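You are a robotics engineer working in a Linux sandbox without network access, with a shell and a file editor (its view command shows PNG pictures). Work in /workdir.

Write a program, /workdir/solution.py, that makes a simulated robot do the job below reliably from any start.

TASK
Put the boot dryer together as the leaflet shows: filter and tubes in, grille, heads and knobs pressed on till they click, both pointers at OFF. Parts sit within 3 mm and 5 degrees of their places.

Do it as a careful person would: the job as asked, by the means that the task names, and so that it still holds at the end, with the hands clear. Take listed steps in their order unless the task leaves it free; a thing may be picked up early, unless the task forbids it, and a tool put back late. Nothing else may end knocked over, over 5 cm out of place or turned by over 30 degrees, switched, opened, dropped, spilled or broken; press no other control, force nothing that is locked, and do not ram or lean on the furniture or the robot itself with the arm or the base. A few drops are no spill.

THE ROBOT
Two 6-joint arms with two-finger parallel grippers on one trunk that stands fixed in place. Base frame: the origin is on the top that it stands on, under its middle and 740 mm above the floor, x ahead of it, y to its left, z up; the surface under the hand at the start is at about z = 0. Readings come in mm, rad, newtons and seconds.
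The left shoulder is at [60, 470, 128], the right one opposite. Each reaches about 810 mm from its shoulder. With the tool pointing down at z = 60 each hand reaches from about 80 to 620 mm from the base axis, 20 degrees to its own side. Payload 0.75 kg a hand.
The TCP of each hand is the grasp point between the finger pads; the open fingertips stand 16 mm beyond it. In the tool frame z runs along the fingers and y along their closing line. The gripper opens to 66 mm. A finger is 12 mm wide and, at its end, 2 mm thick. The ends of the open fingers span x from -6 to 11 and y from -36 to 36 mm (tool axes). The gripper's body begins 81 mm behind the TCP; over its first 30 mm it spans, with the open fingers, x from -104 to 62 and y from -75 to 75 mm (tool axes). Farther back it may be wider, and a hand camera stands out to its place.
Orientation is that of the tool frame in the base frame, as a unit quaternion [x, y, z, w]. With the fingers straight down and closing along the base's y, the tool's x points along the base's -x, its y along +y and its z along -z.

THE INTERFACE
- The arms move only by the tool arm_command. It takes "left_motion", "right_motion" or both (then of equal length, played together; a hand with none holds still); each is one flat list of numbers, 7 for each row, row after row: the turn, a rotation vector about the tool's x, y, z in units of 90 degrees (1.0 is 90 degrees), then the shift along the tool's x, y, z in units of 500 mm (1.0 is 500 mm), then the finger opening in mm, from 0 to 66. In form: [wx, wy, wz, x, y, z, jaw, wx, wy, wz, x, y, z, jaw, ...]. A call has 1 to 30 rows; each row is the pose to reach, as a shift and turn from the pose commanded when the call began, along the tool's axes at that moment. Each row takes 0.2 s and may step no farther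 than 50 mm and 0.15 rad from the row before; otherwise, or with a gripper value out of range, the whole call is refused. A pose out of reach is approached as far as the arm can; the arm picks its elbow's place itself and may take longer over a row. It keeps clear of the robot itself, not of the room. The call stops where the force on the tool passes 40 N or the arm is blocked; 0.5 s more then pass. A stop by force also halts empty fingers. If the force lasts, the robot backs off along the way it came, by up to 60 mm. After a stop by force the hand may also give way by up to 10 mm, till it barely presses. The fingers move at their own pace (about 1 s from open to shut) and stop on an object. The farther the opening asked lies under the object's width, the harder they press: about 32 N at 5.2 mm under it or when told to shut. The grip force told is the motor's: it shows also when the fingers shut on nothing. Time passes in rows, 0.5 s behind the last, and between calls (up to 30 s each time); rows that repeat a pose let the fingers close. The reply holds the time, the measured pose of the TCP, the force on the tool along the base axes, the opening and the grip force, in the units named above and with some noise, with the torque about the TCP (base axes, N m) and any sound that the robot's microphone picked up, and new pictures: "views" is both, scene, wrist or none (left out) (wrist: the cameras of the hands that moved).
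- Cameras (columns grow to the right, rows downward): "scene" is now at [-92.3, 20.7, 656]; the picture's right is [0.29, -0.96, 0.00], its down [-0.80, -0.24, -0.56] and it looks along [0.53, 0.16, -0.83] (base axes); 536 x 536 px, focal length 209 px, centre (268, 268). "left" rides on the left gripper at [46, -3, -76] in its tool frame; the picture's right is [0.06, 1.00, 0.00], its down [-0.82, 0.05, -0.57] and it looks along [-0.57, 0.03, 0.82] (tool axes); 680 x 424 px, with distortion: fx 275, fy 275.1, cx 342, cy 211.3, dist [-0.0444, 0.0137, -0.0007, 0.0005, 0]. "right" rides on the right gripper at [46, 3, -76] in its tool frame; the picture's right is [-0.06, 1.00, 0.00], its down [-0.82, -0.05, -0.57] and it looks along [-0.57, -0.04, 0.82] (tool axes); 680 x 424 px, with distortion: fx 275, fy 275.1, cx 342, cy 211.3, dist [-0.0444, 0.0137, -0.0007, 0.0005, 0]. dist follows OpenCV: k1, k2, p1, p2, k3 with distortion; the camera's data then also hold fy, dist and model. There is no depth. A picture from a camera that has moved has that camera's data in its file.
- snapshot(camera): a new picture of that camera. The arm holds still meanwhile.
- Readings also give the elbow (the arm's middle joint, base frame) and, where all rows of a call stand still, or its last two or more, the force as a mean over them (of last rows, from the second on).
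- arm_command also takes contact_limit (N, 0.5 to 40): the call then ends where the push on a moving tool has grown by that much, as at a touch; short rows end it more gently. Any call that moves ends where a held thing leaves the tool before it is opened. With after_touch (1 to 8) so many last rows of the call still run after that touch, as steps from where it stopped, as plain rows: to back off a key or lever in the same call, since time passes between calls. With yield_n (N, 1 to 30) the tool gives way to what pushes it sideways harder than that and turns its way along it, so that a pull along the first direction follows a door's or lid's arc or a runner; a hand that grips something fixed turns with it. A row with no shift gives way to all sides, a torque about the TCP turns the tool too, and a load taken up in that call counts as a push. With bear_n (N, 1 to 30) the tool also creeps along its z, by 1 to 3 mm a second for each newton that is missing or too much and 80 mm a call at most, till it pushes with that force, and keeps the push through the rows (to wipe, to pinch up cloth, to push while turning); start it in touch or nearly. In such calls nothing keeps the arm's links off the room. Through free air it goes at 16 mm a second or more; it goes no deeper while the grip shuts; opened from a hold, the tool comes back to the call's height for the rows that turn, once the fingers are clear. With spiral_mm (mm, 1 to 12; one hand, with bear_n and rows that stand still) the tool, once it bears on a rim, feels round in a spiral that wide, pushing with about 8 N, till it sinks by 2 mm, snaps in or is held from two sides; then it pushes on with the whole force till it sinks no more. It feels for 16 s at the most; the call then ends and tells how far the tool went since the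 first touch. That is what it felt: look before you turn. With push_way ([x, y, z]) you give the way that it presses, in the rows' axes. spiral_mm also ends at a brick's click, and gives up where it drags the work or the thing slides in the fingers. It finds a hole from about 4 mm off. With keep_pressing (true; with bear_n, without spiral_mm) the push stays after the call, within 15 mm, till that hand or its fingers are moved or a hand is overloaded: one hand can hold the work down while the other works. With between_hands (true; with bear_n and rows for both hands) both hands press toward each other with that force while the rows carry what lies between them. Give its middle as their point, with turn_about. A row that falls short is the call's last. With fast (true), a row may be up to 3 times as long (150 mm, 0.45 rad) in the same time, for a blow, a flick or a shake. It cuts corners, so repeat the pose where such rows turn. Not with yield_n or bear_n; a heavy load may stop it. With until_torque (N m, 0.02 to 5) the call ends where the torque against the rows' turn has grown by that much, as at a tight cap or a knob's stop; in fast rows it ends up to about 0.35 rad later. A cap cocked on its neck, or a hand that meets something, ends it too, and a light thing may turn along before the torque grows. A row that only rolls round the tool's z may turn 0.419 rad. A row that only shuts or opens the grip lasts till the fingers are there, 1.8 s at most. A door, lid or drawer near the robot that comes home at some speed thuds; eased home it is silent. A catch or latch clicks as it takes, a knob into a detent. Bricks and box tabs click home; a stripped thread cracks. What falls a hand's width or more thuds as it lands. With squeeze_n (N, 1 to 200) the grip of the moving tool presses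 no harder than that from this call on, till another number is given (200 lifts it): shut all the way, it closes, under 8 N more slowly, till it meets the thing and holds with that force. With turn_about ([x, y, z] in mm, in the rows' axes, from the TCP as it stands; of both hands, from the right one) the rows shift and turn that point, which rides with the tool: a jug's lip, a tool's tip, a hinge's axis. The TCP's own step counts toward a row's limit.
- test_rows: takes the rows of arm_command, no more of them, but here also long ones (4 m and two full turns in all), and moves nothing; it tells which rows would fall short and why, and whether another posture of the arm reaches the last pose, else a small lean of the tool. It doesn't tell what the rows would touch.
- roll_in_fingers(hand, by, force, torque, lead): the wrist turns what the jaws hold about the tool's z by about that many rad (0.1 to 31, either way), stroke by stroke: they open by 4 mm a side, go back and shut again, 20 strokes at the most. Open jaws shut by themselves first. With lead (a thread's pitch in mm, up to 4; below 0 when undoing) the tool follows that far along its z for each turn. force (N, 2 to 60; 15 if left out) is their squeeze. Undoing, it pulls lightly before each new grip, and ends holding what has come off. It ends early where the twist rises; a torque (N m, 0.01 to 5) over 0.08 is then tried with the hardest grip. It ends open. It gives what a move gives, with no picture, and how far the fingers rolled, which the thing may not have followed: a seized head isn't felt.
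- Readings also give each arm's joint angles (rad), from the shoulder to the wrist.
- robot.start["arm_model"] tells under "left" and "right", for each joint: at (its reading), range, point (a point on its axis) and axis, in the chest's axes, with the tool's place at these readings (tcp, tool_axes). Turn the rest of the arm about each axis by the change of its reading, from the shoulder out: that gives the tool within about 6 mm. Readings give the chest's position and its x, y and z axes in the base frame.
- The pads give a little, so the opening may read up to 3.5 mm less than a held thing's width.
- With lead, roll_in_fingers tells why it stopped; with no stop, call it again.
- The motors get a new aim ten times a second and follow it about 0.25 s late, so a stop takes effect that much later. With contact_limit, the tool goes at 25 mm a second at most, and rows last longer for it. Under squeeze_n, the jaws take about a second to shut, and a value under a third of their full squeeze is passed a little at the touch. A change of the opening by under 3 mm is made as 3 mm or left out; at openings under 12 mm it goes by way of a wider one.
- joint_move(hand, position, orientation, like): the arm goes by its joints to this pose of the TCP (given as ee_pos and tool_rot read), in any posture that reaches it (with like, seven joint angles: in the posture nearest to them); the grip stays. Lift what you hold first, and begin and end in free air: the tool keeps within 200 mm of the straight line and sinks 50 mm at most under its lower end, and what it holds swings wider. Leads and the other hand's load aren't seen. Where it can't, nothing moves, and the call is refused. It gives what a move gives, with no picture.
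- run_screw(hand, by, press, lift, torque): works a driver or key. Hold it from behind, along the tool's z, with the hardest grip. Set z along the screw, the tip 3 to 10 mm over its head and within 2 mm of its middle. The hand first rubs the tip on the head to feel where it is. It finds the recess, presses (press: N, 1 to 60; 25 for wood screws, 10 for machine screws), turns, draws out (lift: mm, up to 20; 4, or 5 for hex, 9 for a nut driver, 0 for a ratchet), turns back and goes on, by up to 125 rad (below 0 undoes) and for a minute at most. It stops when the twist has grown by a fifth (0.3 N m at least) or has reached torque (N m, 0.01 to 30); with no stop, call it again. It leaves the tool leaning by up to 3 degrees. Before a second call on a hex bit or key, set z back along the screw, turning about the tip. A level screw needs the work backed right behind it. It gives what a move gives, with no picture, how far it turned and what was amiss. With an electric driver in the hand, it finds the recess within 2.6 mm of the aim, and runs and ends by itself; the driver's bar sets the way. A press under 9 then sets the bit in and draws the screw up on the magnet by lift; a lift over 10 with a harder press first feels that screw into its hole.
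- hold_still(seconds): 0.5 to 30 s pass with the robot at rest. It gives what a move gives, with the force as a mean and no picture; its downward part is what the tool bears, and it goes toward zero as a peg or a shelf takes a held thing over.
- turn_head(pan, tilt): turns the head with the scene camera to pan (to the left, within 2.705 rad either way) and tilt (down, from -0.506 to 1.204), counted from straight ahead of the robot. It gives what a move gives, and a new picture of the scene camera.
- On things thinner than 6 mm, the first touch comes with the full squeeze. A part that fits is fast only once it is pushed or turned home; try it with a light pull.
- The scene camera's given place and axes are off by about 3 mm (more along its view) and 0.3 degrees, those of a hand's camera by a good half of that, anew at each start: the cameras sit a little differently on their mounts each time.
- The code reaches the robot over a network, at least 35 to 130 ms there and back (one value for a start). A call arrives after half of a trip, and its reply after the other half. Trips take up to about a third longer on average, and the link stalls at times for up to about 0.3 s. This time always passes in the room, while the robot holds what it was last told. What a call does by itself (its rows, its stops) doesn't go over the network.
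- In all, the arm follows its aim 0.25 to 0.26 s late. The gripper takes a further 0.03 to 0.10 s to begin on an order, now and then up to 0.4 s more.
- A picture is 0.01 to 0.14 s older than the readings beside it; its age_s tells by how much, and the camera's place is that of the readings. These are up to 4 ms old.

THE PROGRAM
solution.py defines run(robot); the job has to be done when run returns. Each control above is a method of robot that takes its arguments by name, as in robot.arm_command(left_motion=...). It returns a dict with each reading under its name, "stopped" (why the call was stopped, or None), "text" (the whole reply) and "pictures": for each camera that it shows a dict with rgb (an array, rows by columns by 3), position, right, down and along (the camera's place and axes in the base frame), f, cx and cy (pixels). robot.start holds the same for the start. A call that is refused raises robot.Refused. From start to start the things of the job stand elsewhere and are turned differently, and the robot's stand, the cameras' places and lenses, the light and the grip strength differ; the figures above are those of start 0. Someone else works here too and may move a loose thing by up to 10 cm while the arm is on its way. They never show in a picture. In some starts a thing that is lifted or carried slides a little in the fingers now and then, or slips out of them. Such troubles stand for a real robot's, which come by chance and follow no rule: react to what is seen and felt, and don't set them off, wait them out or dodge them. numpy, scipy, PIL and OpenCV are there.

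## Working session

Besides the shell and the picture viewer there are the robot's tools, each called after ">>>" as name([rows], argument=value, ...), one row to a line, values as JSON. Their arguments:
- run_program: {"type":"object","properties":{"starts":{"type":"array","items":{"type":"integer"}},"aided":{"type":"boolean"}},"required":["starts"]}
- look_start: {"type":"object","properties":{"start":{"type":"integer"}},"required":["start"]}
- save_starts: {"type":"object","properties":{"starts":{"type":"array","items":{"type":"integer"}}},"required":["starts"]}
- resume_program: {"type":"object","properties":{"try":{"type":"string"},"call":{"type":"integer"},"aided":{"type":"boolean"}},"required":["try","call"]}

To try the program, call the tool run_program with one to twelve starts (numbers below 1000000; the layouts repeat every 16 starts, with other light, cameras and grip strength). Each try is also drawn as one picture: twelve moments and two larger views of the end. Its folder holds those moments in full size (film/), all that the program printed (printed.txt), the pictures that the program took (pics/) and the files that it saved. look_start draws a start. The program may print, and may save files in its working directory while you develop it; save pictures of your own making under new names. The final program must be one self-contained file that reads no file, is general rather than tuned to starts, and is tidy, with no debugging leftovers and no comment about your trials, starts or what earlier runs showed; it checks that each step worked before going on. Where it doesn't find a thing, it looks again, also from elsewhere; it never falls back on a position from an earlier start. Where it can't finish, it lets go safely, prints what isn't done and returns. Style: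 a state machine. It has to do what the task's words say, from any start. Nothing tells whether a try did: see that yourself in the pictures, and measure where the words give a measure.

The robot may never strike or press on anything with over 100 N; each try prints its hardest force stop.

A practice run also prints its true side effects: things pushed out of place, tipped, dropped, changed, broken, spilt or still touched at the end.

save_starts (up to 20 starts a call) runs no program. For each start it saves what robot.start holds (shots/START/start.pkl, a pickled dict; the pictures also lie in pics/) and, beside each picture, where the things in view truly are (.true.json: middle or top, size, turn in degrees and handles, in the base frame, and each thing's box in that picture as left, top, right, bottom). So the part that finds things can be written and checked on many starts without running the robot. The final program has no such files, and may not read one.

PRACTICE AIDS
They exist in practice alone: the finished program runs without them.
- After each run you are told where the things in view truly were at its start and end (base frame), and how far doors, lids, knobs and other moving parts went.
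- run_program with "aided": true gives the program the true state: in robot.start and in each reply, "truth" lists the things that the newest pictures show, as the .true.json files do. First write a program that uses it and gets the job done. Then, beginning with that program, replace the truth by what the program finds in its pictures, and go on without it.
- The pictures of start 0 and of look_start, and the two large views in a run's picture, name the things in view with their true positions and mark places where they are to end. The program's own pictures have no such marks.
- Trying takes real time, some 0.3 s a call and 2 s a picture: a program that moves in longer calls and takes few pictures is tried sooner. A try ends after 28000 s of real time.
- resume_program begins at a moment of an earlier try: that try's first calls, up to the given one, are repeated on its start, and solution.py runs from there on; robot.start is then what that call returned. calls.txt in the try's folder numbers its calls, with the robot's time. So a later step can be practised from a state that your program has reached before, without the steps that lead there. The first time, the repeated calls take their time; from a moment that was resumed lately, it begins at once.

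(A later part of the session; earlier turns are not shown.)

```bash
cd /workdir && cat src/c_vision.py
```

```text
# ---------------------------------------------------------------- pictures

FINGER_OUTLINE = np.array([[10.5, -0.3, 17.5], [10.5, 3, 17.5], [22.5, 28, -39], [25, 28, -46], [25, 90, -46],
                           [-24, 90, -62], [-22, 0.8, -60], [-2, -0.3, 12]])


class View:
    """A picture with its lens. Its pose is the camera's: x to the right, y down, z along the view."""

    def __init__(self, picture):
        self.rgb = cv2.GaussianBlur(np.asarray(picture["rgb"], np.float32), (0, 0), 0.6)
        self.size = np.array(self.rgb.shape[1::-1])
        self.focal = np.array([picture["f"], picture.get("fy", picture["f"])])
        self.centre = np.array([picture["cx"], picture["cy"]])
        self.lens = np.array(picture.get("dist", np.zeros(5)))
        axes = Rotation.from_matrix(np.array([picture["right"], picture["down"], picture["along"]]).T)
        self.pose = make_pose(axes.as_matrix(), picture["position"])
        self.covered = np.zeros(self.rgb.shape[:2], np.uint8)
        self.blockers = []

    def pixels(self, points):
        """Projects points that are given in the camera's frame."""
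        flat = np.clip(points[..., :2] / np.maximum(points[..., 2:], 1.0), -4, 4)
        x, y = flat[..., 0], flat[..., 1]
        k1, k2, p1, p2 = self.lens[:4]
        square = np.minimum(x * x + y * y, 2.5)
        radial = 1 + k1 * square + k2 * square ** 2
        bent = np.stack([x * radial + 2 * p1 * x * y + p2 * (square + 2 * x * x),
                         y * radial + 2 * p2 * x * y + p1 * (square + 2 * y * y)], -1)
        return bent * self.focal + self.centre

    def project(self, points):
        return self.pixels(apply(inverse(self.pose), points))

    def cover_fingers(self, mount, gap):
        for side in (-1, 1):
            outline = (FINGER_OUTLINE + (0, gap / 2, 0)) * (1, side, 1)
            dense = np.vstack([np.linspace(a, b, 8) for a, b in zip(outline, np.roll(outline, -1, 0))])
            cv2.fillPoly(self.covered, [np.round(self.pixels(apply(inverse(mount), dense))).astype(np.int32)], 1)
        self.covered = cv2.dilate(self.covered, np.ones((9, 9), np.uint8))

    def hull(self, points):
        """A mask of the pixels that the convex hull of the points fills."""
        local = apply(inverse(self.pose), points)
        mask = np.zeros_like(self.covered)
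        if (local[:, 2] > 20).sum() > 2:
            cv2.fillConvexPoly(mask, cv2.convexHull(np.round(self.pixels(local[local[:, 2] > 20])).astype(np.int32)), 1)
        return mask

    def lookup(self, image, pixels):
        index = np.clip(np.round(pixels).astype(int), 0, self.size - 1)
        return image[index[..., 1], index[..., 0]]

    def sample(self, image, pixels):
        grid = pixels.reshape(len(pixels), -1, 2).astype(np.float32)
        values = cv2.remap(image, grid[..., 0], grid[..., 1], cv2.INTER_LINEAR, borderMode=cv2.BORDER_REPLICATE)
        return values.reshape(pixels.shape[:-1] + image.shape[2:])

    def shows(self, pixels):
        inside = ((pixels > 3) & (pixels < self.size - 4)).all(-1)
        return inside & (self.lookup(self.covered, pixels) == 0)


def hidden_by(solids, points, eye, growth):
    """Which points lie behind one of the upright cylinders (x, y, radius, bottom, top), seen from the eye."""
    ray = eye - points
    rise = np.where(np.abs(ray[:, 2]) < 1e-6, 1e-6, ray[:, 2])
    run = np.maximum((ray[:, :2] ** 2).sum(1), 1e-9)
    hidden = np.zeros(len(points), bool)
    for x, y, radius, bottom, top in solids:
        ends = np.sort([(bottom - growth - points[:, 2]) / rise, (top + growth - points[:, 2]) / rise], 0)
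        offset = points[:, :2] - (x, y)
        first, last = np.maximum(ends[0], 0), np.minimum(ends[1], 1)
        share = np.clip(-(offset * ray[:, :2]).sum(1) / run, first, np.maximum(first, last))
        hidden |= (first < last) & (np.linalg.norm(offset + share[:, None] * ray[:, :2], axis=1) < radius + growth)
    return hidden


def in_sight(view, thing, points):
    """Which of the points, given in the base frame, no other known thing hides."""
    clear = np.ones(len(points), bool)
    for other in view.blockers:
        if other is not thing:
            local = inverse(other.pose)
            own, eye = apply(local, points), apply(local, view.pose[:3, 3])
            clear &= ~hidden_by(other.kind.solids, own, eye, 1.0)
            if other.kind is HOUSING:
                with np.errstate(divide="ignore", invalid="ignore"):
                    ends = np.sort([(HOUSING.LOW - own) / (eye - own), (HOUSING.HIGH - own) / (eye - own)], 0)
                clear &= np.maximum(ends[0].max(1), 0.02) > np.minimum(ends[1].min(1), 1)
    return clear


class Outline:
    """The visible edges of a thing at a trial pose, as they fall into a picture."""

    def __init__(self, view, thing, pose):
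        local = inverse(view.pose) @ pose
        eye = inverse(local)[:3, 3]
        edges = thing.kind.edges(eye)
        edges = edges[~hidden_by(thing.kind.solids, edges[:, :3], eye, -0.05)]
        pixels = view.pixels(apply(local, edges[:, :3]))
        edges = edges[view.shows(pixels) & in_sight(view, thing, apply(pose, edges[:, :3]))]
        points = edges[:, :3]
        self.pixels = view.pixels(apply(local, points))

        def flow(directions):
            return (view.pixels(apply(local, points + 0.01 * directions)) - self.pixels) / 0.01

        self.along = unit(flow(edges[:, 3:6]))
        self.normal = self.along[:, ::-1] * (-1, 1)
        self.polarity = np.sign((flow(edges[:, 6:]) * self.normal).sum(1))
        self.flow = np.stack([flow(axis) for axis in np.eye(3)]
                             + [flow(np.cross(axis, points) / 100) * 100 for axis in np.eye(3)], -1)

    def strength(self, steps):
        """How strong an edge of the expected sort each colour step across the outline is."""
        polarity = self.polarity.reshape((-1,) + (1,) * (steps.ndim - 2))
        return np.where(polarity == 0, np.sqrt((steps ** 2).mean(-1)), np.maximum(polarity * steps.mean(-1), 0))

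    def profiles(self, view, reach):
        """The edge strength on a short line across each sample, in half pixels."""
        offsets = np.arange(-reach - 1, reach + 1.1, 0.5)
        line = self.pixels[:, None] + self.normal[:, None] * offsets[:, None]
        colours = sum(view.sample(view.rgb, line + aside * self.along[:, None]) for aside in (-1, 0, 1)) / 3
        strength = self.strength(colours[:, 2:] - colours[:, :-2])
        return offsets[1:-1], strength * view.shows(line[:, 1:-1])


@dataclass
class Fit:
    twist: np.ndarray
    covariance: np.ndarray
    matched: float
    count: int
    score: float


def rough_poses(view, thing, covariance):
    """A few twists within the uncertainty that lay the thing's outline on edges of the picture."""
    outline = Outline(view, thing, thing.pose)
    if len(outline.pixels) < 12:
        return []
    root = np.linalg.cholesky(covariance)
    doubt = np.sqrt(((outline.flow @ root) ** 2).sum((1, 2)).mean())
    starts = [np.zeros(6)]
    if doubt < 2:
        return starts
    smooth = cv2.GaussianBlur(view.rgb, (0, 0), min(2.2, 0.7 + doubt / 8))
    slopes = [cv2.Sobel(smooth, -1, *order) / 8 * (view.covered == 0)[..., None] for order in ((1, 0), (0, 1))]
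    random = np.random.default_rng(0)

    def rate(draws):
        pixels = outline.pixels[:, None] + np.einsum("nij,kj->nki", outline.flow, draws @ root.T)
        steps = sum(view.lookup(slopes[i], pixels) * outline.normal[:, i, None, None] for i in (0, 1))
        strength = outline.strength(steps)
        return (strength / (strength + 2.5)).mean(0) - 0.002 * (draws ** 2).sum(1)

    draws = random.normal(size=(int(min(5000, 400 + 12 * doubt ** 2)), 6)) * 1.4
    rating = rate(draws)
    for _ in range(3):
        best = draws[rating.argmax()]
        for scale in (4, 2):
            near = best + random.normal(size=(120, 6)) * min(0.7, scale / doubt)
            near[0] = best
            best = near[rate(near).argmax()]
        starts.append(root @ best)
        apart = np.abs(outline.flow[::6] @ root @ (draws - best).T).max(1).mean(0)
        rating[apart < 4] = -1
    return starts


def refine_pose(view, thing, covariance, twist):
    prior = inverse(covariance)
    for width in (2.5, 1.2, 0.7):
        outline = Outline(view, thing, thing.pose @ from_twist(twist))
        count = len(outline.pixels)
        if count < 12:
            return None
        offsets, strength = outline.profiles(view, math.ceil(2.5 * width))
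        before, middle, after = strength[:, :-2], strength[:, 1:-1], strength[:, 2:]
        peaks = np.where((middle >= before) & (middle > after) & (middle > 1.5), middle / (middle + 5), 0)
        places = offsets[1:-1] + 0.25 * (before - after) / np.minimum(before - 2 * middle + after, -1e-6)
        jacobian = np.einsum("ni,nij->nj", outline.normal, outline.flow)
        step, rows = np.zeros(6), np.arange(count)
        for _ in range(5):
            misses = np.where(peaks > 0, places, 99) - (jacobian @ step)[:, None]
            support = peaks / (1 + (misses / width) ** 2) ** 2
            chosen = support.argmax(1)
            weight, miss = support[rows, chosen], misses[rows, chosen]
            information = jacobian.T @ (jacobian * weight[:, None])
            step += np.linalg.solve(information + prior, jacobian.T @ (weight * miss) - prior @ (twist + step))
        twist = to_twist(from_twist(twist) @ from_twist(step))
    matched = float(((np.abs(miss) < 0.8) & (peaks[rows, chosen] > 0.3)).mean())
    score = (weight.sum() - 0.5 * twist @ prior @ twist) / (count + 20)
    return Fit(twist, inverse(information + prior), matched, count, score)


def fit_thing(view, thing, covariance):
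    """The twist that takes the thing's pose to where the picture shows it, or None if it is out of view."""
    fits = [refine_pose(view, thing, covariance, start) for start in rough_poses(view, thing, covariance)]
    return max((fit for fit in fits if fit), key=lambda fit: fit.score, default=None)


def pointer_angle(view, thing):
    """The way that the stripe on a knob points, in the knob's frame, or None if it doesn't show."""
    angles = np.arange(360) * DEG
    radii = np.linspace(6, 13, 8)
    points = np.stack([np.outer(np.cos(angles), radii), np.outer(np.sin(angles), radii),
                       np.full((360, len(radii)), thing.kind.height)], -1)
    green = view.sample(view.rgb, view.project(apply(thing.pose, points)))[..., 1]
    stripe = (green - np.median(green)) * (1 if thing.kind.colour == "red" else -1)
    total = np.convolve(np.tile(stripe.mean(1), 3), np.ones(11) / 11, "same")[360:720]
    peak = int(total.argmax())
    if total[peak] < 20:
        return None
    window = (peak + np.arange(-25, 26)) % 360
    weight = np.maximum(stripe[window] - total[peak] / 3, 0) * radii
    return peak * DEG + (weight.sum(1) @ np.arange(-25, 26)) / weight.sum() * DEG
```

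```bash
cd /workdir && cat src/d_finding.py src/e_arm.py
```

```text
# ---------------------------------------------------------------- finding things

def ramp(values, start, end):
    return np.clip((values - start) / (end - start), 0, 1)


def grid(*axes):
    return np.stack(np.meshgrid(*axes, indexing="ij"), -1).reshape(-1, len(axes)).astype(float)


def placed(spots, heights=0.0):
    """Poses on the table for rows of (x, y, heading)."""
    poses = spin(2, spots[:, 2])
    poses[:, :2, 3], poses[:, 2, 3] = spots[:, :2], heights
    return poses


def resting(kind, lying):
    """A part's pose over the point that it rests on."""
    return shift(z=kind.radius) @ spin(1, math.pi / 2) @ shift(z=-kind.height / 2) if lying else np.eye(4)


def support(points, dryer):
    """The height of what lies under each point: the dryer's deck or the table."""
    own = apply(inverse(dryer.pose), points)[..., :2]
    return np.where(((own > HOUSING.LOW[:2]) & (own < HOUSING.HIGH[:2])).all(-1), HOUSING.DECK, 0.0)


class Finder:
    """Finds things in a picture by their outlines and by how their colours stand out from the table's."""

    def __init__(self, view):
        self.view = view
        logs = np.log(view.rgb + 8)
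        tones = np.stack([logs[..., 2] - logs[..., 0], logs[..., 1] - (logs[..., 0] + logs[..., 2]) / 2, logs[..., 1]], -1)
        table = grid(np.arange(-50, 560, 12), np.arange(-350, 500, 12), [0])
        pixels = view.project(table)
        pixels = pixels[view.shows(pixels) & in_sight(view, None, table)]
        tones -= np.median(view.lookup(tones, pixels) if len(pixels) else tones.reshape(-1, 3), 0)
        plain = (np.abs(tones) < (0.12, 0.04, 0.5)).all(-1).astype(np.float32)
        tones[..., 0] -= cv2.blur(tones[..., 0] * plain, (71, 71)) / (cv2.blur(plain, (71, 71)) + 0.02)
        cool, green, light = np.moveaxis(tones, -1, 0)
        neutral = ramp(cool, 0.02, 0.11) * ramp(cool, 0.7, 0.55) * ramp(green, 0.1, 0.05)
        self.tones = tones * np.float32((3, 3, 1))
        self.maps = {"white": neutral * ramp(light - cool, -0.75, -0.55),
                     "black": neutral * ramp(light, -0.3, -0.55),
                     "grey": neutral * ramp(cool, 0.22, 0.32) * ramp(light - cool, -0.2, -0.4),
                     "paper": neutral,
                     "blue": ramp(cool, 0.5, 0.7) * ramp(green, 0.14, 0.06),
                     "teal": ramp(cool, 0.2, 0.4) * ramp(green, 0.06, 0.16),
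                     "red": ramp(cool, -0.05, -0.2) * ramp(green, -0.12, -0.22),
                     "orange": ramp(cool, -0.08, -0.25) * ramp(green, -0.22, -0.12)}
        self.taken = {colour: view.covered.copy() for colour in self.maps}

    def claim(self, thing):
        """Takes a known thing's pixels out of the search for others that could be mistaken for it."""
        if thing.kind is LEAFLET:
            pieces, colours = [LEAFLET.sheet([-215, 215], [-5, 310])], self.maps
        else:
            pieces = [np.vstack([circle(x, y, radius + 1, z, 16)[:, :3] for z in heights])
                      for x, y, radius, *heights in thing.kind.solids]
            colours = ("black", "paper") if thing.kind is HOUSING else (thing.kind.colour,)
        if thing.kind is HOUSING:
            box = self.view.hull(apply(thing.pose, grid(*zip(HOUSING.LOW - 3, HOUSING.HIGH + 3))))
            self.taken["paper"] |= box
        for piece in pieces:
            mask = self.view.hull(apply(thing.pose, piece))
            for colour in colours:
                self.taken[colour] |= mask

    def share(self, colour, pixels, unknown):
        """The mean likeness to a colour over each row of pixels; those that tell nothing count as unknown."""
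        free = self.view.shows(pixels) & (self.view.lookup(self.taken[colour], pixels) == 0)
        return np.where(free, self.view.lookup(self.maps[colour], pixels), unknown)

    def contrast(self, first, second):
        step = np.linalg.norm(self.view.lookup(self.tones, first) - self.view.lookup(self.tones, second), axis=-1)
        return np.where(self.view.shows(first) & self.view.shows(second), step / (step + 0.25), 0.3)

    def darkness(self, spots, around):
        light = [self.view.lookup(self.tones[..., 2], pixels).mean(-1) for pixels in (spots, around)]
        return np.where(self.view.shows(spots).all(-1), ramp(light[1] - light[0], 0, 0.7), 0.3)

    def marks(self, poses, points):
        return self.view.project(np.einsum("nij,kj->nki", poses[:, :3, :3], points) + poses[:, None, :3, 3])

    def rate_dryer(self, poses):
        rim = np.vstack([grid(np.linspace(-140, 140, 7), [-90, 86]), grid([-160, 160], np.linspace(-70, 70, 4))])
        out = np.sign(rim) * (np.abs(rim) > (150, 80))
        deck = self.share("grey", self.marks(poses, np.c_[rim - 8 * out, np.full(len(rim), 66)]), 0.6)
        beyond = np.minimum(*[self.share("grey", self.marks(poses, np.c_[rim + 8 * out, np.full(len(rim), z)]), 0.3)
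                              for z in (0, 66)])
        plain = self.marks(poses, np.array([(x, y, 66) for x in (-110, 110) for y in (-70, 60)]))
        sockets = [self.darkness(self.marks(poses, circle(x, y, inner - 8, top - 4, 4)[:, :3]), plain)
                   for x, y, _, inner, top in HOUSING.COLLARS[:4]]
        return 0.7 * (deck.mean(1) - beyond.mean(1)) + 0.3 * np.mean(sockets, 0)

    def rate_leaflet(self, poses):
        inner, outer = ([LEAFLET.sheet([-210 - by, 210 + by], np.linspace(20, 290, 8)),
                         LEAFLET.sheet(np.linspace(-190, 190, 8), [-by, 306 + by])] for by in (-7, 7))
        inner, outer = self.marks(poses, np.vstack(inner)), self.marks(poses, np.vstack(outer))
        panel = self.darkness(self.marks(poses, LEAFLET.sheet([45, 105, 165], [50, 75])),
                              self.marks(poses, LEAFLET.sheet([-170, -20, 195], [50, 75])))
        facing = ((self.view.pose[:3, 3] - poses[:, :3, 3]) * poses[:, :3, 1]).sum(1) < 0
        return facing * (0.4 * self.share("paper", inner, 0.7).mean(1) - 0.2 * self.share("paper", outer, 0.4).mean(1)
                         + 0.5 * self.contrast(inner, outer).mean(1) + 0.2 * panel)

    def rate_part(self, kind, poses):
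        view, axis = self.view, poses[:, None, :3, 2]
        sight = view.pose[:3, 3] - (poses[:, None, :3, 3] + axis * kind.height / 2)
        margin = np.maximum(1.5 * np.linalg.norm(sight, axis=-1, keepdims=True) / view.focal[0], 2.0)
        sight = unit(sight)
        across = unit(np.cross(axis, sight) + 1e-6 * poses[:, None, :3, 0])
        along, steep = np.cross(sight, across), (axis * sight).sum(-1, keepdims=True)
        arc = np.linspace(0, math.pi, 7)[1:-1]
        sides = np.linspace(0.12, 0.88, 2 + int(kind.height // 20)) * kind.height
        angles = np.r_[arc, -arc, 0 * sides, 0 * sides + math.pi][:, None]
        heights = np.r_[0 * arc + kind.height, 0 * arc, sides, sides][:, None]
        radii = np.interp(heights, *np.array(kind.profile).T[::-1])
        middle = poses[:, None, :3, 3] + axis * heights
        rim = middle + radii * (np.cos(angles) * across + np.sin(angles) * np.abs(steep) * along)
        out = unit(np.cos(angles) * np.maximum(np.abs(steep), 0.3) * across + np.sin(angles) * along)
        inner, outer = view.project(rim - margin * out), view.project(rim + margin * out)
        core = view.project(poses[:, None, :3, 3] + axis * sides[:, None])
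        fill = self.share(kind.colour, np.concatenate([inner, core], 1), 0.5).mean(1)
        score = fill * (0.6 + 0.5 * self.contrast(inner, outer).mean(1)) - 0.4 * self.share(kind.colour, outer, 0.2).mean(1)
        if kind.bore:
            mouth = self.darkness(self.marks(poses, circle(0, 0, 2, kind.height, 3)[:, :3]), core)
            score += np.where(axis[:, 0, 2] > 0.5, 0.3 * (mouth - 0.7), 0)
        return score

    @staticmethod
    def climb(rate, spots, steps):
        """The best spot (x, y, heading) near the best of those given, and its rating."""
        spots = spots[np.argsort(-np.concatenate([rate(batch) for batch in np.array_split(spots, 1 + len(spots) // 4000)]))[:60]]
        nudges = np.unique(grid(*[(-step, 0, step) for step in steps]), axis=0)
        for scale in (0.6, 0.4, 0.25, 0.12):
            trials = spots[:, None] + nudges * scale
            ratings = rate(trials.reshape(-1, 3)).reshape(len(spots), -1)
            spots = trials[np.arange(len(spots)), ratings.argmax(1)]
        return spots[ratings.max(1).argmax()], ratings.max()

    def seeds(self, colour, step, middle, centre, reach):
        """The places (x, y) within reach of the centre at which the given point above them shows the colour."""
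        span = np.arange(-reach, reach + 1, step)
        places = grid(span, span)
        places = places[np.hypot(*places.T) <= reach] + centre
        pixels = self.view.project(middle(np.c_[places, np.zeros(len(places))]))
        return places[self.share(colour, pixels, 0) > 0.3]

    def find_fixture(self, kind, centre, reach, headings):
        """The pose of the dryer or the leaflet and its rating."""
        rate, colour, rise = (self.rate_dryer, "grey", 66) if kind is HOUSING else (self.rate_leaflet, None, 0)
        span = np.arange(-reach, reach + 1, 16)
        places = grid(span, span) + centre
        if colour:
            places = self.seeds(colour, 16, lambda points: points + (0, 0, rise), centre, reach)
        if not len(places):
            return None, 0.0
        spots = np.array([(*place, angle) for place in places for angle in headings])
        spot, rating = self.climb(lambda spots: rate(placed(spots)), spots, (16, 16, 6 * DEG))
        return placed(spot[None])[0], rating

    def find_part(self, kind, dryer, centre, reach):
        """The pose of the best match for a part that stands or lies within reach of the centre, and its rating."""
        best = None, 0.0
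        for lying in (False, True):
            def poses(spots):
                return placed(spots, support(spots * (1, 1, 0), dryer)) @ resting(kind, lying)

            places = self.seeds(kind.colour, 7, lambda spots: (poses(spots) @ (0, 0, kind.height / 2, 1))[:, :3], centre, reach)
            if len(places):
                spots = np.array([(*place, angle) for place in places for angle in np.arange(0, 180, 12 if lying else 180) * DEG])
                spot, rating = self.climb(lambda spots: self.rate_part(kind, poses(spots)), spots, (7, 7, lying * 12 * DEG))
                rating -= 0.06 * lying
                if rating > best[1]:
                    best = poses(spot[None])[0], rating
        return best


# ---------------------------------------------------------------- where the hands truly are

class Calibration:
    """A Kalman filter over the errors of both arms and the poses of the dryer and of the part being watched.

    An arm's errors are its joint offsets, its sag, a shift of its base, its camera's mount, and a rest that
    fades as the hand travels.
    """
    REST = np.array([0.6] * 3 + [0.25 * DEG] * 3)
    ARM = np.r_[0.012, 0.012, 0.02, 0.05, 0.05, 0.05, 0.005, 0.012, 0.012, 0.012, 3, 3, 3, 1.2, 1.2, 1.5,
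                0.004, 0.004, 0.004, REST]
    SLOTS = {"left": slice(0, 25), "right": slice(25, 50), "dryer": slice(50, 56), "part": slice(56, 62)}

    def __init__(self):
        self.state = np.zeros(62)
        self.covariance = spread(*self.ARM, *self.ARM, *np.ones(12))
        self.watched = {}

    def true_pose(self, arm, q, errors=None):
        errors = self.state[self.SLOTS[arm.side]] if errors is None else errors
        tool = arm.kinematics.forward(q + self.joint_errors(arm, q, errors))
        return moved(tool, errors[10:13]) @ from_twist(errors[13:19] + errors[19:])

    @staticmethod
    def joint_errors(arm, q, errors):
        return errors[:6] + np.r_[0, errors[6:10] * arm.kinematics.gravity(q), 0]

    def readings_for(self, arm, pose):
        errors = self.state[self.SLOTS[arm.side]]
        true = q = arm.kinematics.solve(moved(pose @ inverse(from_twist(errors[13:19] + errors[19:])), -errors[10:13]))
        for _ in range(2):
            q = true - self.joint_errors(arm, q, errors)
        return q

    def travelled(self, arm, distance):
        rest = np.arange(62)[self.SLOTS[arm.side]][19:]
        kept = math.exp(-distance / 300)
        self.state[rest] *= kept
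        self.covariance[rest] *= kept
        self.covariance[:, rest] *= kept
        self.covariance[rest, rest] += (1 - kept ** 2) * self.REST ** 2

    def watch(self, slot, thing, covariance):
        """Starts afresh on a thing whose pose is known that well."""
        span = self.SLOTS[slot]
        self.watched[slot] = thing
        self.covariance[span] = 0
        self.covariance[:, span] = 0
        self.covariance[span, span] = covariance

    def loosen(self, slot, covariance):
        self.covariance[self.SLOTS[slot], self.SLOTS[slot]] += covariance

    def expectation(self, arm, slot):
        """How the errors show as a twist of the watched thing, seen from the hand, and how large that may be."""
        span, pose = self.SLOTS[arm.side], self.watched[slot].pose
        errors = self.state[span]
        back = inverse(pose) @ self.true_pose(arm, arm.q)
        jacobian = np.zeros((6, 62))
        jacobian[:, self.SLOTS[slot]] = np.eye(6)
        jacobian[:, span] = np.array([to_twist(back @ inverse(self.true_pose(arm, arm.q, errors + nudge)) @ pose)
                                      for nudge in np.eye(25) * 1e-4]).T / 1e-4
        return jacobian, jacobian @ self.covariance @ jacobian.T

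    def update(self, jacobian, expected, fit):
        gain = self.covariance @ jacobian.T @ inverse(expected)
        self.state += gain @ fit.twist
        self.covariance -= gain @ (expected - fit.covariance) @ gain.T
        self.covariance = (self.covariance + self.covariance.T) / 2
        for slot, thing in self.watched.items():
            thing.pose = thing.pose @ from_twist(self.state[self.SLOTS[slot]])
            self.state[self.SLOTS[slot]] = 0


# ---------------------------------------------------------------- moving an arm

OPEN = 66.0


class Arm:
    LAG = np.array([0, 0.012, -0.002, 0, 0.004, 0])
    PLAY = np.array([0.012, 0.035, 0.035, 0.04, 0.03, 0.035])

    def __init__(self, robot, side, calibration):
        self.robot, self.side, self.calibration = robot, side, calibration
        start = robot.start
        self.kinematics = Kinematics(start["arm_model"][side], np.round(start["chest position"]))
        self.q = None
        self.read(start)
        self.command = self.reading.copy()
        self.jaw = self.gap
        self.rest = self.kinematics.solve(shift(300, self.kinematics.shoulder[1] * 1.1, 350) @ spin(1, math.pi))
        self.view = View(start["pictures"][side])
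        self.mount = inverse(self.reading) @ self.view.pose

    def read(self, reply):
        side, before = self.side, self.q
        self.reading = make_pose(Rotation.from_quat(reply[side + "_tool_rot"]).as_matrix(), reply[side + "_ee_pos"])
        self.q = self.kinematics.solve(self.reading)
        self.gap = reply[side + "_finger_gap"]
        self.force = np.array(reply[side + "_contact_force"])
        if before is not None:
            self.calibration.travelled(self, 1 + np.abs(self.q - before) @ (300, 300, 300, 100, 100, 50))

    @property
    def pose(self):
        return self.calibration.true_pose(self, self.q)

    def play(self, poses, **options):
        """Commands the poses, one for each row, in the readings' own frame."""
        for first in range(0, len(poses), 30):
            batch, rows = poses[first:first + 30], []
            for pose in batch:
                twist = to_twist(inverse(self.command) @ pose)
                rows += [*(twist[3:] / (math.pi / 2)), *(twist[:3] / 500), self.jaw]
            reply = self.robot.arm_command(**{self.side + "_motion": [float(value) for value in rows]}, **options)
            self.read(reply)
            self.command = batch[-1]
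            if reply["stopped"]:
                self.command = self.reading.copy()
                break
        return reply

    def glide(self, goal, step=20.0, rest=1, **options):
        """Takes the command along a straight line."""
        twist = to_twist(inverse(self.command) @ goal)
        count = max(1, math.ceil(max(np.linalg.norm(twist[:3]) / step, np.linalg.norm(twist[3:]) / 0.1)))
        poses = [self.command @ from_twist(twist * (row + 1) / count) for row in range(count)]
        return self.play(poses + [goal] * rest, **options)

    def travel(self, route):
        """Runs through joint readings on straight lines in joint space, easing in and out at each."""
        poses, start = [], self.kinematics.solve(self.command)
        for goal in route:
            goal, count = goal - self.LAG, 1
            while True:
                share = np.linspace(0, 1, count + 1)
                share -= 0.6 * np.sin(2 * math.pi * share) / (2 * math.pi)
                leg = self.kinematics.forward(start + share[:, None] * (goal - start))
                steps = inverse(leg[:-1]) @ leg[1:]
                if (np.linalg.norm(steps[:, :3, 3], axis=1).max() < 40 and np.abs(goal - start).max() / count < 0.12
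                        and Rotation.from_matrix(steps[:, :3, :3]).magnitude().max() < 0.14):
                    break
                count += 1
            poses += [*leg[1:], leg[-1]]
            start = goal
        return self.play(poses)

    def aim(self, pose):
        """The command that takes the hand to a true pose, if the joints keep trailing as they do now."""
        trail = self.kinematics.solve(self.command) - self.q
        return self.kinematics.forward(self.calibration.readings_for(self, pose) + trail)

    def move(self, pose, step=20.0, **options):
        return self.glide(self.aim(pose), step, **options)

    def settle(self, pose, across=0.8, height=2.0, turn=0.7 * DEG, tries=5):
        """Moves to a true pose and corrects till the hand is there."""
        for _ in range(tries):
            miss = pose[:3, 3] - self.pose[:3, 3]
            if (np.hypot(*miss[:2]) < across and abs(miss[2]) < height
                    and np.linalg.norm(to_twist(inverse(pose) @ self.pose)[3:]) < turn):
                return True
            self.move(pose)
        return False

    def set_jaw(self, opening, **options):
        self.jaw = opening
        return self.play([self.command], **options)

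    def look(self):
        self.view = view = View(self.robot.snapshot(camera=self.side)["pictures"][self.side])
        self.reading = view.pose @ inverse(self.mount)
        self.q = self.kinematics.solve(self.reading)
        view.pose = self.pose @ self.mount
        view.cover_fingers(self.mount, self.gap)
        return view
```

```bash
cd /workdir && cat src/f_plan.py dev/e4.py dev/debug.py
```

```text
# ---------------------------------------------------------------- planning

PAD = 8.0
POST = (np.array([0.0, 0.0, 0.0]), np.array([-160.0, 0.0, 640.0]), 28.0)


def hand_balls(gap):
    """Balls (x, y, z, radius) that cover the hand. The camera guides the fingertips, so they need less room."""
    finger = [(x, gap / 2 + y, z, radius) for y, z, radius, xs in (
        (1, 15, -3, (-5, 10)), (4, 2, -1, (-5, 9)), (8, -14, 5, (-7, 9)), (14, -32, 13, (-8, 10)),
        (22, -55, 21, (-4, 4))) for x in xs]
    body = [(x, y, -96, 15) for x in (-50, -18, 15, 47) for y in (-60, -30, 0, 30, 60)]
    body += [(-89, y, -96, 15) for y in (-30, 0, 30)] + [(46, 0, -84, 14)]
    wrist = [(0, 0, -135, 48), (-60, 0, -135, 40), (0, 0, -190, 50)]
    return np.array(finger + [(x, -y, z, radius) for x, y, z, radius in finger] + body + wrist, float)


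def part_balls(kind, pose):
    angles = np.arange(8) * math.pi / 4
    heights = np.linspace(3, kind.height - 3, 2 + int(kind.height // 35))
    points = [((kind.radius - 3) * math.cos(a), (kind.radius - 3) * math.sin(a), z) for a in angles for z in heights]
    return np.c_[apply(pose, points), np.full(len(points), 4.0)]


def box_distance(excess):
    return np.linalg.norm(np.maximum(excess, 0), axis=-1) + np.minimum(excess.max(-1), 0)


def cylinder_distance(points, x, y, radius, bottom, top):
    return box_distance(np.stack([np.hypot(points[..., 0] - x, points[..., 1] - y) - radius,
                                  np.abs(points[..., 2] - (bottom + top) / 2) - (top - bottom) / 2], -1))


def rod_distance(points, start, end, radius):
    axis = end - start
    share = np.clip(((points - start) * axis).sum(-1) / (axis ** 2).sum(-1), 0, 1)
    return np.linalg.norm(points - start - share[..., None] * axis, axis=-1) - radius


def thing_distance(points, thing):
    own = apply(inverse(thing.pose), points)
    if thing.kind is LEAFLET:
        return LEAFLET.distance(own)
    if thing.kind is HOUSING:
        box = box_distance(np.abs(own - (HOUSING.LOW + HOUSING.HIGH) / 2) - (HOUSING.HIGH - HOUSING.LOW) / 2)
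        return np.min([box] + [cylinder_distance(own, *solid) for solid in HOUSING.solids + HOUSING.SHAFTS], 0)
    return cylinder_distance(own, 0, 0, thing.kind.radius, 0, thing.kind.height)


def grip_pose(kind, tilt, tips):
    """The tool's pose in a part's frame, leaning toward x, with the fingertips that far above the part's bottom."""
    overhang = (16 - PAD) * math.cos(tilt) + max(11 * math.sin(tilt), -6 * math.sin(tilt))
    return shift(z=tips + overhang) @ spin(1, math.pi - tilt) @ shift(z=-PAD)


def opening_for(kind):
    return min(OPEN, 2 * kind.radius + 12)


@dataclass
class Grasp:
    """An arm and its tool's pose in the frame of the part to be picked up."""
    arm: object
    tool: np.ndarray
    cost: float


class Planner:
    """Finds grasps and routes that keep the arms clear of everything known. It works with true joint angles."""
    ROOM = 5.0
    STANDOFF = 70.0
    TILTS = np.array([10, 20, 0, 30, 37, 44, 50, 57, -12, -25]) * DEG
    BEARINGS = np.arange(30) * 12 * DEG

    def __init__(self, arms, things):
        self.arms, self.things = arms, things
        self.random = np.random.default_rng(0)

    def clearance(self, arm, q, gap, load=None, between=None, without=(), parked=False):
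        """The least room round the arm for each of a stack of joint vectors.

        The load is a set of balls in the tool's frame; the thing named by between may lie between the fingers.
        """
        elbow, wrist, tool = arm.kinematics.frames(q)
        shoulder, elbow, wrist = arm.kinematics.shoulder, elbow[:, None, :3, 3], wrist[:, None, :3, 3]
        balls = hand_balls(gap) if load is None else np.vstack([hand_balls(gap), load])
        hand = np.einsum("nij,kj->nki", tool[:, :3, :3], balls[:, :3]) + tool[:, None, :3, 3]
        shares = np.linspace(0.2, 1, 6)[:, None]
        points = np.concatenate([hand, shoulder + shares * (elbow - shoulder), wrist + shares * (elbow - wrist)], 1)
        radii = np.r_[balls[:, 3], np.full(12, 42.0)]

        room = np.minimum(points[..., 2], rod_distance(points, *POST))
        for thing in self.things:
            if thing not in without:
                distance = thing_distance(points, thing)
                if thing is between:
                    distance[:, :20] = np.inf
                room = np.minimum(room, distance)
        for other in self.arms:
            if other is not arm:
                joints = other.kinematics.frames(other.rest if parked else other.kinematics.solve(other.pose))
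                corners = [other.kinematics.shoulder] + [frame[:3, 3] for frame in joints]
                for start, end, radius in zip(corners, corners[1:], (55, 55, 110)):
                    room = np.minimum(room, rod_distance(points, start, end, radius))
        own = np.min([cylinder_distance(hand, *shoulder[:2], 112, -10, 14), rod_distance(hand, shoulder, elbow, 45),
                      cylinder_distance(hand, *shoulder[:2], 78, -10, 90)], 0)
        room[:, :len(balls)] = np.minimum(room[:, :len(balls)], own)
        return (room - radii).min(1)

    def rate(self, arm, tracks, gap, **options):
        """The cost of each track (a short run of tool poses); infinite where the arm can't follow it freely."""
        q = arm.kinematics.solve(tracks)
        margin = arm.kinematics.margin(q).min(1)
        good = (margin > 0) & (np.abs(np.diff(q, axis=1)).max((1, 2), initial=0) < 0.9)
        cost = np.full(len(tracks), np.inf)
        if good.any():
            q, margin = q[good], margin[good]
            room = self.clearance(arm, q.reshape(-1, 6), gap, parked=True, **options).reshape(len(q), -1).min(1)
            cost[good] = np.where(room > self.ROOM, 30 / np.clip(room, 1, 25) + 4 * np.maximum(0.3 - margin, 0)
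                                  + 0.5 * np.abs(q[..., 3]).max(1) + 0.1 * np.abs(q[..., 5]).max(1), np.inf)
        return cost

    def pick_costs(self, arm, part, tools):
        poses = part.pose @ tools
        tracks = np.stack([poses @ shift(z=-self.STANDOFF), poses @ shift(z=-30), poses, moved(poses, (0, 0, 45))], 1)
        cost = self.rate(arm, tracks, OPEN, between=part)
        return np.where(np.abs(poses[:, 2, 1]) < 0.12, cost, np.inf)

    def place_costs(self, arm, part, goal, tools):
        poses = goal @ tools
        tracks = np.stack([moved(poses, (0, 0, 65)), moved(poses, (0, 0, 30)), poses, poses @ shift(z=-50)], 1)
        cost = self.rate(arm, tracks, opening_for(part.kind), without=(part,))
        return np.where(np.abs(poses[:, 2, 1]) < 0.3, cost, np.inf)

    def grasp(self, part, goal, turned, arms=None):
        """The best grasp that takes the part to the goal; unless it must arrive turned so, it may arrive any way."""
        best, turns = None, spin(2, self.BEARINGS)
        for arm in arms or self.arms:
            for tilt in self.TILTS:
                for tips in part.kind.grips:
                    tools = turns @ grip_pose(part.kind, tilt, tips)
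                    cost = self.pick_costs(arm, part, tools) + 1.5 * abs(tilt - 15 * DEG) + 1.5 * (tilt < 0)
                    if cost.min() + 1.2 < (best.cost if best else np.inf):
                        placing = self.place_costs(arm, part, goal, tools)
                        cost += placing if turned else placing.min()
                        if cost.min() < (best.cost if best else np.inf):
                            best = Grasp(arm, tools[cost.argmin()], cost.min())
        return best

    def arrival(self, arm, part, goal, tool, turned):
        """The pose in which the held part is best set down at the goal, or None."""
        turns = spin(2, np.zeros(1) if turned else self.BEARINGS)
        cost = self.place_costs(arm, part, goal, turns @ tool)
        return goal @ turns[cost.argmin()] if cost.min() < np.inf else None

    def route(self, arm, goal, gap, load=None, without=()):
        """Joint readings that lead to the tool pose with room to spare, or None."""
        start, end = arm.kinematics.solve(arm.pose), arm.kinematics.solve(goal)
        ends = arm.kinematics.forward(np.array([start, end]))[:, :3, 3]
        snug = self.clearance(arm, np.array([start, end]), gap, load, without=without)

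        def cost(first, last):
            reach = np.abs(last - first) @ (550, 550, 400, 150, 200, 100)
            q = np.linspace(first, last, 3 + int(reach / 25))
            away = np.linalg.norm(arm.kinematics.forward(q)[:, None, :3, 3] - ends, axis=-1)
            needed = np.minimum((snug - 4 + 0.25 * np.maximum(away - 15, 0)).min(1), 28)
            return reach + 150 if (self.clearance(arm, q, gap, load, without=without) > needed).all() else np.inf

        if cost(start, end) < np.inf:
            return [arm.calibration.readings_for(arm, goal)]
        exits, entries = [(0.0, start)], [(0.0, end)]
        for attempt in range(8):
            for anchor, found, other in ((start, exits, end), (end, entries, start)):
                for via in self.detours(arm, anchor, other, attempt):
                    found.append((cost(anchor, via), via))
                found[:] = sorted((item for item in found if item[0] < np.inf), key=lambda item: item[0])
            pairs = sorted(((a + b + np.abs(p - r) @ (550, 550, 400, 150, 200, 100), i, j)
                            for i, (a, p) in enumerate(exits) for j, (b, r) in enumerate(entries)))
            tried = pairs[:40] + [pairs[k] for k in np.sort(self.random.choice(len(pairs), min(60, len(pairs)), False))]
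            for _, i, j in tried:
                if cost(exits[i][1], entries[j][1]) < np.inf:
                    vias = [exits[i][1]] * (i > 0) + [entries[j][1]] * (j > 0) + [end]
                    return [arm.calibration.readings_for(arm, arm.kinematics.forward(via)) for via in vias]
        return None

    def detours(self, arm, anchor, other, attempt):
        """Postures above the anchor, straight up at first and then scattered."""
        pose = arm.kinematics.forward(anchor)
        if attempt == 0:
            vias = arm.kinematics.solve(np.array([moved(pose, (0, 0, rise)) for rise in (40, 80, 130, 190, 260)]))
        else:
            vias = anchor + self.random.uniform(0, 0.6, (14, 1)) * (other - anchor)
            vias += self.random.normal((0, -0.3, 0, 0, 0, 0), (0.1, 0.2, 0.25, 0.1, 0.2, 0.1), (14, 6)) \
                * (0.7 + 0.2 * attempt)
        return vias[arm.kinematics.margin(vias) > 0]


import copy
KINDS = {k.name: k for k in (FILTER, GRILLE, HEAT_KNOB, TIMER_KNOB, GLOVE_TUBE, BOOT_TUBE, GLOVE_HEAD, BOOT_HEAD, HOUSING, LEAFLET)}
def tr(name, near):
    c = [o for o in _R.truth if o['name'] == name]
    if not c: return None
    o = min(c, key=lambda o: np.linalg.norm(np.array(o['centre']) - near)); return (o['centre'], o['yaw'], o['tilt'], o['foot_top_z'])
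class Ex:
    def __init__(s, robot):
        s.robot = robot; s.cal = Calibration(); s.arms = [Arm(robot, h, s.cal) for h in ('left', 'right')]
        s.things = [Thing(KINDS[o['name']], shift(*o['centre'][:2], o['foot_top_z'][0]) @ spin(2, o['yaw'] * DEG)) for o in robot.start['truth'] if o['name'] in KINDS]
        for t in s.things:
            if t.kind is LEAFLET: t.pose = t.pose @ shift(y=-96.5)
        s.dryer = s.things[0]; s.cal.watch('dryer', s.dryer, spread(1, 1, .1, .001, .001, .006)); s.plan = Planner(s.arms, s.things); s.held = None; s.done = []
    def see(s, arm, slot, view):
        view.blockers = s.things; view.pose = arm.pose @ arm.mount
        if s.held: s.held.pose = arm.pose @ s.inhand
        J, C = s.cal.expectation(arm, slot); f = fit_thing(view, s.cal.watched[slot], C)
        if f and f.matched > .45: s.cal.update(J, C, f); return True
    def see_held(s, arm, view, cov):
        view.blockers = []; view.pose = arm.pose @ arm.mount; s.held.pose = arm.pose @ s.inhand
        f = fit_thing(view, s.held, carried_over(cov, inverse(s.inhand) @ shift(z=PAD)))
        if f and f.matched > .4: s.inhand = s.inhand @ from_twist(f.twist); s.held.pose = arm.pose @ s.inhand
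        if s.held.kind.pointer:
            a = pointer_angle(view, s.held); s.inhand = s.inhand @ spin(2, a - math.pi / 2); s.held.pose = arm.pose @ s.inhand; print('  pointer', a / DEG - 90)
        pad = apply(inverse(s.inhand), (0, 0, PAD)); print('  inhand: pad in part', pad, 'axis in tool', s.inhand[:3, 2] * 57.3, 'gap', arm.gap)
    def go(s, arm, pose, gap=OPEN):
        load = part_balls(s.held.kind, s.inhand) if s.held else None
        r = s.plan.route(arm, pose, gap, load, without=(s.held,))
        assert r is not None, 'no route'
        arm.travel(r)
    def park(s, arm): s.go(arm, arm.kinematics.forward(arm.rest))
    def report(s, arm, pose, tag=''): print('  ', tag, 'miss', arm.pose[:3, 3] - pose[:3, 3], np.degrees(to_twist(arm.pose @ inverse(pose))[3:]), 'F', arm.force, 'gap', arm.gap)
    def viewpoint(s, arm, thing, poses, gap, penalty):
        poses = np.array(poses); load = part_balls(s.held.kind, s.inhand) if s.held else None
        cost = s.plan.rate(arm, poses[:, None], gap, load=load, without=(s.held,)) + penalty
        view = copy.copy(arm.view); view.covered = np.zeros_like(view.covered); view.cover_fingers(arm.mount, arm.gap); view.blockers = s.things
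        for i in np.flatnonzero(cost < np.inf):
            view.pose = poses[i] @ arm.mount
            if s.held: s.held.pose = poses[i] @ s.inhand
            cost[i] += 600 / (len(Outline(view, thing, thing.pose).pixels) + 10)
        return poses[cost.argmin()]
    def calibrate(s, arm):
        c = s.dryer.pose[:3, 3]; d = c - arm.kinematics.shoulder; b0 = math.atan2(d[1], d[0])
        for db, tilt in ((0, 15), (-35, 10), (35, 10)):
            P = [shift(c[0], c[1], z) @ spin(2, b0) @ shift(-back, side) @ spin(2, db * DEG) @ spin(1, math.pi - tilt * DEG) for z in (190, 240) for back in (50, 100, 150) for side in (-40, 0, 40)]
            s.go(arm, s.viewpoint(arm, s.dryer, P, OPEN, 0)); s.see(arm, 'dryer', arm.look())
    def pick(s, part, goal, turned):
        g = s.plan.grasp(part, goal, turned); assert g, 'no grasp'
        for it in range(2):
            arm = g.arm; print('grasp', part.kind.name, arm.side, '%.2f' % g.cost, 'tilt', 180 - lean(g.tool) / DEG, 'z', g.tool[2, 3])
            for o in s.arms:
                if o is not arm and np.abs(o.q - o.rest).max() > .2: s.park(o)
            s.cal.watch('part', part, spread(3, 3, .1, .002, .002, .001))
            s.go(arm, part.pose @ g.tool @ shift(z=-70)); v = arm.look(); s.see(arm, 'part', v)
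            if not part.kind.pointer or part.aimed: break
            v.pose = arm.pose @ arm.mount; a = pointer_angle(v, part); part.pose = part.pose @ spin(2, a - math.pi / 2); part.aimed = True
            print('  pointer', heading(part.pose) / DEG, tr(part.kind.name, part.pose[:3, 3]))
            g = s.plan.grasp(part, goal, turned)
        G = part.pose @ g.tool
        arm.move(G @ shift(z=-30)); s.report(arm, G @ shift(z=-30), 'pre')
        s.see(arm, 'part', arm.look()); G = part.pose @ g.tool
        arm.move(G @ shift(z=-5)); s.report(arm, G, 'down')
        for _ in range(2): arm.move(G); s.report(arm, G, 'settle')
        arm.set_jaw(0); s.report(arm, G, 'closed'); print('  ', tr(part.kind.name, part.pose[:3, 3]))
        s.held = part; T = inverse(arm.pose) @ part.pose
        T = from_twist([0, 0, 0, *np.cross(T[:3, 2], unit(T[:3, 2] * (1, 0, 1)))]) @ T; T[1, 3] = 0; s.inhand = T
        arm.move(moved(arm.pose, (0, 0, 45)))
        s.see_held(arm, arm.look(), spread(1.5, 1.2, 1.5, .02, .04, .02)); print('  ', s.held.pose[:3, 3], lean(s.held.pose) / DEG, tr(part.kind.name, part.pose[:3, 3]))
        return arm
    def align(s, arm, seat, slot, turned, lift):
        part = s.held; host = s.cal.watched[slot]
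        goal = s.plan.arrival(arm, part, host.pose @ seat, inverse(s.inhand), turned); assert goal is not None, 'no arrival'
        seat = inverse(host.pose) @ goal
        at = lambda h: host.pose @ seat @ shift(z=h) @ inverse(s.inhand)
        offs = [(x, y, z) for x in (-30, 0, 30) for y in (-50, 0, 50) for z in (20, 55)]
        H = at(lift); F = spin(2, heading(H @ spin(2, math.pi / 2)) + math.pi / 2)
        P = [moved(H, apply(F, o)) for o in offs]
        s.go(arm, s.viewpoint(arm, host, P, arm.gap, np.linalg.norm(offs, axis=1) / 40), arm.gap)
        v = arm.look(); s.see_held(arm, v, spread(1, .7, 1, .01, .03, .01)); s.see(arm, slot, v)
        arm.move(at(lift + 20)); s.report(arm, at(lift + 20), 'over')
        arm.move(at(lift + 10)); s.report(arm, at(lift + 10), 'over')
        v = arm.look(); s.see_held(arm, v, spread(.5, .3, .5, .005, .01, .005)); s.see(arm, slot, v)
        for h in (5, 3, 2): arm.move(at(lift + h)); s.report(arm, at(lift + h), 'near')
        s.state(arm, host.pose @ seat)
        return seat
    def state(s, arm, goal):
        P = inverse(goal) @ arm.pose @ s.inhand; print('   part rel goal', P[:3, 3], np.degrees(to_twist(P)[3:]), 'F', arm.force, 'gap', arm.gap, tr(s.held.kind.name, goal[:3, 3]))
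    def job(s, kind, seat, lift, host=None):
        slot = 'part' if host else 'dryer'; hostt = host or s.dryer; turned = kind.pointer
        parts = [t for t in s.things if t.kind is kind and t not in s.done]; goal = hostt.pose @ seat
        part = min(parts, key=lambda p: (lambda g: g.cost if g else 99)(s.plan.grasp(p, goal, False)))
        arm = s.pick(part, goal, turned)
        if host: s.cal.watch('part', host, spread(1.5, 1.5, 1.5, .02, .02, .001))
        seat = s.align(arm, seat, slot, turned, lift); goal = hostt.pose @ seat
        way = [float(v) for v in arm.command[:3, :3].T @ -UP]
        if kind is FILTER: arm.move(goal @ shift(z=5) @ inverse(s.inhand), step=3)
        else:
            arm.play([arm.command] * 3, bear_n=20, spiral_mm=4, push_way=way); s.state(arm, goal)
            print('   cmd-reading', arm.command[:3, 3] - arm.reading[:3, 3])
            arm.play([arm.command] * 2); s.state(arm, goal)
        s.state(arm, goal); v = arm.look(); s.see_held(arm, v, spread(3, .5, 3, .005, .04, .005)); s.state(arm, goal)
        arm.set_jaw(opening_for(kind)); s.state(arm, goal)
        part.pose = goal; s.held = None; s.done.append(part)
        arm.command = arm.kinematics.forward(arm.q - arm.LAG)
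        arm.move(arm.pose @ shift(z=-60)); arm.set_jaw(OPEN)
        s.cal.watch('part', part, spread(1.5, 1.5, 4, .03, .03, .001)); v = arm.look(); s.see(arm, 'dryer', v); s.see(arm, 'part', v)
        P = inverse(goal) @ part.pose; print('RESULT', kind.name, P[:3, 3], np.degrees(to_twist(P)[3:]), tr(kind.name, goal[:3, 3]), 'goal', goal[:3, 3])
        return part
def run(robot):
    x = Ex(robot); L, R = x.arms
    x.park(L); x.calibrate(R); x.park(R); x.calibrate(L)
    x.job(FILTER, shift(0, -38, 66), 12)
    x.job(GRILLE, shift(0, -38, 66), 22)
    x.job(HEAT_KNOB, shift(-68, -48, 67), 15)
    x.job(TIMER_KNOB, shift(68, -48, 67), 15)
    a = [x.job(GLOVE_TUBE, shift(s * 124, 3, 68), 20) for s in (1, -1)]
    b = [x.job(BOOT_TUBE, shift(s * 60, 43, 68), 20) for s in (1, -1)]
    for t in a: x.job(GLOVE_HEAD, shift(z=94.5), 15.5, t)
    for t in b: x.job(BOOT_HEAD, shift(z=149), 16, t)

# ================= development wrapper =================
import pickle as _pk, os as _os
np.set_printoptions(precision=2, suppress=True, linewidth=200)
class _Rec:
    def __init__(s, robot):
        s._r = robot; s.start = robot.start; s.Refused = robot.Refused; s.log = [('start', {}, s._strip(robot.start))]; s.n = 0; s.truth = robot.start.get('truth'); s.clock = 0
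    def _strip(s, r):
        r = dict(r)
        if 'pictures' in r: r['pictures'] = {c: {k: (v if k != 'rgb' else int(np.asarray(v)[::7, ::7].astype(int).sum())) for k, v in p.items()} for c, p in r['pictures'].items()}
        return r
    def __getattr__(s, name):
        def call(**kw):
            r = getattr(s._r, name)(**kw); s.n += 1; s.log.append((name, kw, s._strip(r)))
            s.truth = r.get('truth', s.truth); s.clock = r.get('clock', s.clock)
            if name != 'snapshot':
                extra = [l for l in r['text'].split('\n') if not l.startswith(('clock', 'left_', 'right_', 'chest', 'head pan', 'left joints allow', 'right joints allow'))]
                if extra or r['stopped']: print(f'   #{s.n} t={s.clock} {name}', {k: v for k, v in kw.items() if 'motion' not in k}, '|', ' / '.join(extra)[:600])
            return r
        return call
_R = None
def _draw(view, thing, twist):
    im = np.ascontiguousarray(cv2.resize(np.clip(view.rgb, 0, 255).astype(np.uint8)[..., ::-1], None, fx=2, fy=2, interpolation=cv2.INTER_CUBIC))
    for tw, col in ((np.zeros(6), (0, 0, 255)), (twist, (0, 255, 0))):
        if tw is None: continue
        for p in Outline(view, thing, thing.pose @ from_twist(tw)).pixels: cv2.circle(im, tuple(int(v) for v in np.round(p * 2 + .5)), 1, col, -1)
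    cs, _ = cv2.findContours(view.covered, cv2.RETR_LIST, cv2.CHAIN_APPROX_SIMPLE); cv2.drawContours(im, [c * 2 for c in cs], -1, (255, 0, 255), 1)
    return im
_fit_thing = fit_thing
def fit_thing(view, thing, covariance):
    f = _fit_thing(view, thing, covariance)
    if view.size[0] == 680:
        if f: print(f'   #{_R.n} fit {thing.kind.name}: m={f.matched:.2f} n={f.count} s={f.score:.2f} d={f.twist[:3]} {np.degrees(f.twist[3:])} sd={np.sqrt(np.diag(f.covariance))[:5]*[1,1,1,57,57]}')
        else: print(f'   #{_R.n} fit {thing.kind.name}: none')
        _os.makedirs('fit', exist_ok=True); cv2.imwrite(f'fit/{_R.n:04d}_{thing.kind.name.replace(" ", "")}.jpg', _draw(view, thing, f.twist if f else None))
        _R.fits.append((_R.n, thing.kind.name, thing.pose.copy(), covariance, view.pose.copy(), [(o.kind.name, o.pose.copy()) for o in view.blockers if o is not thing], f and dict(vars(f))))
    return f
_run = run
def run(robot):
    global _R
    _R = _Rec(robot); _R.fits = []
    try: _run(_R)
    finally: _pk.dump((_R.log, _R.fits), open('log.pkl', 'wb'))
```

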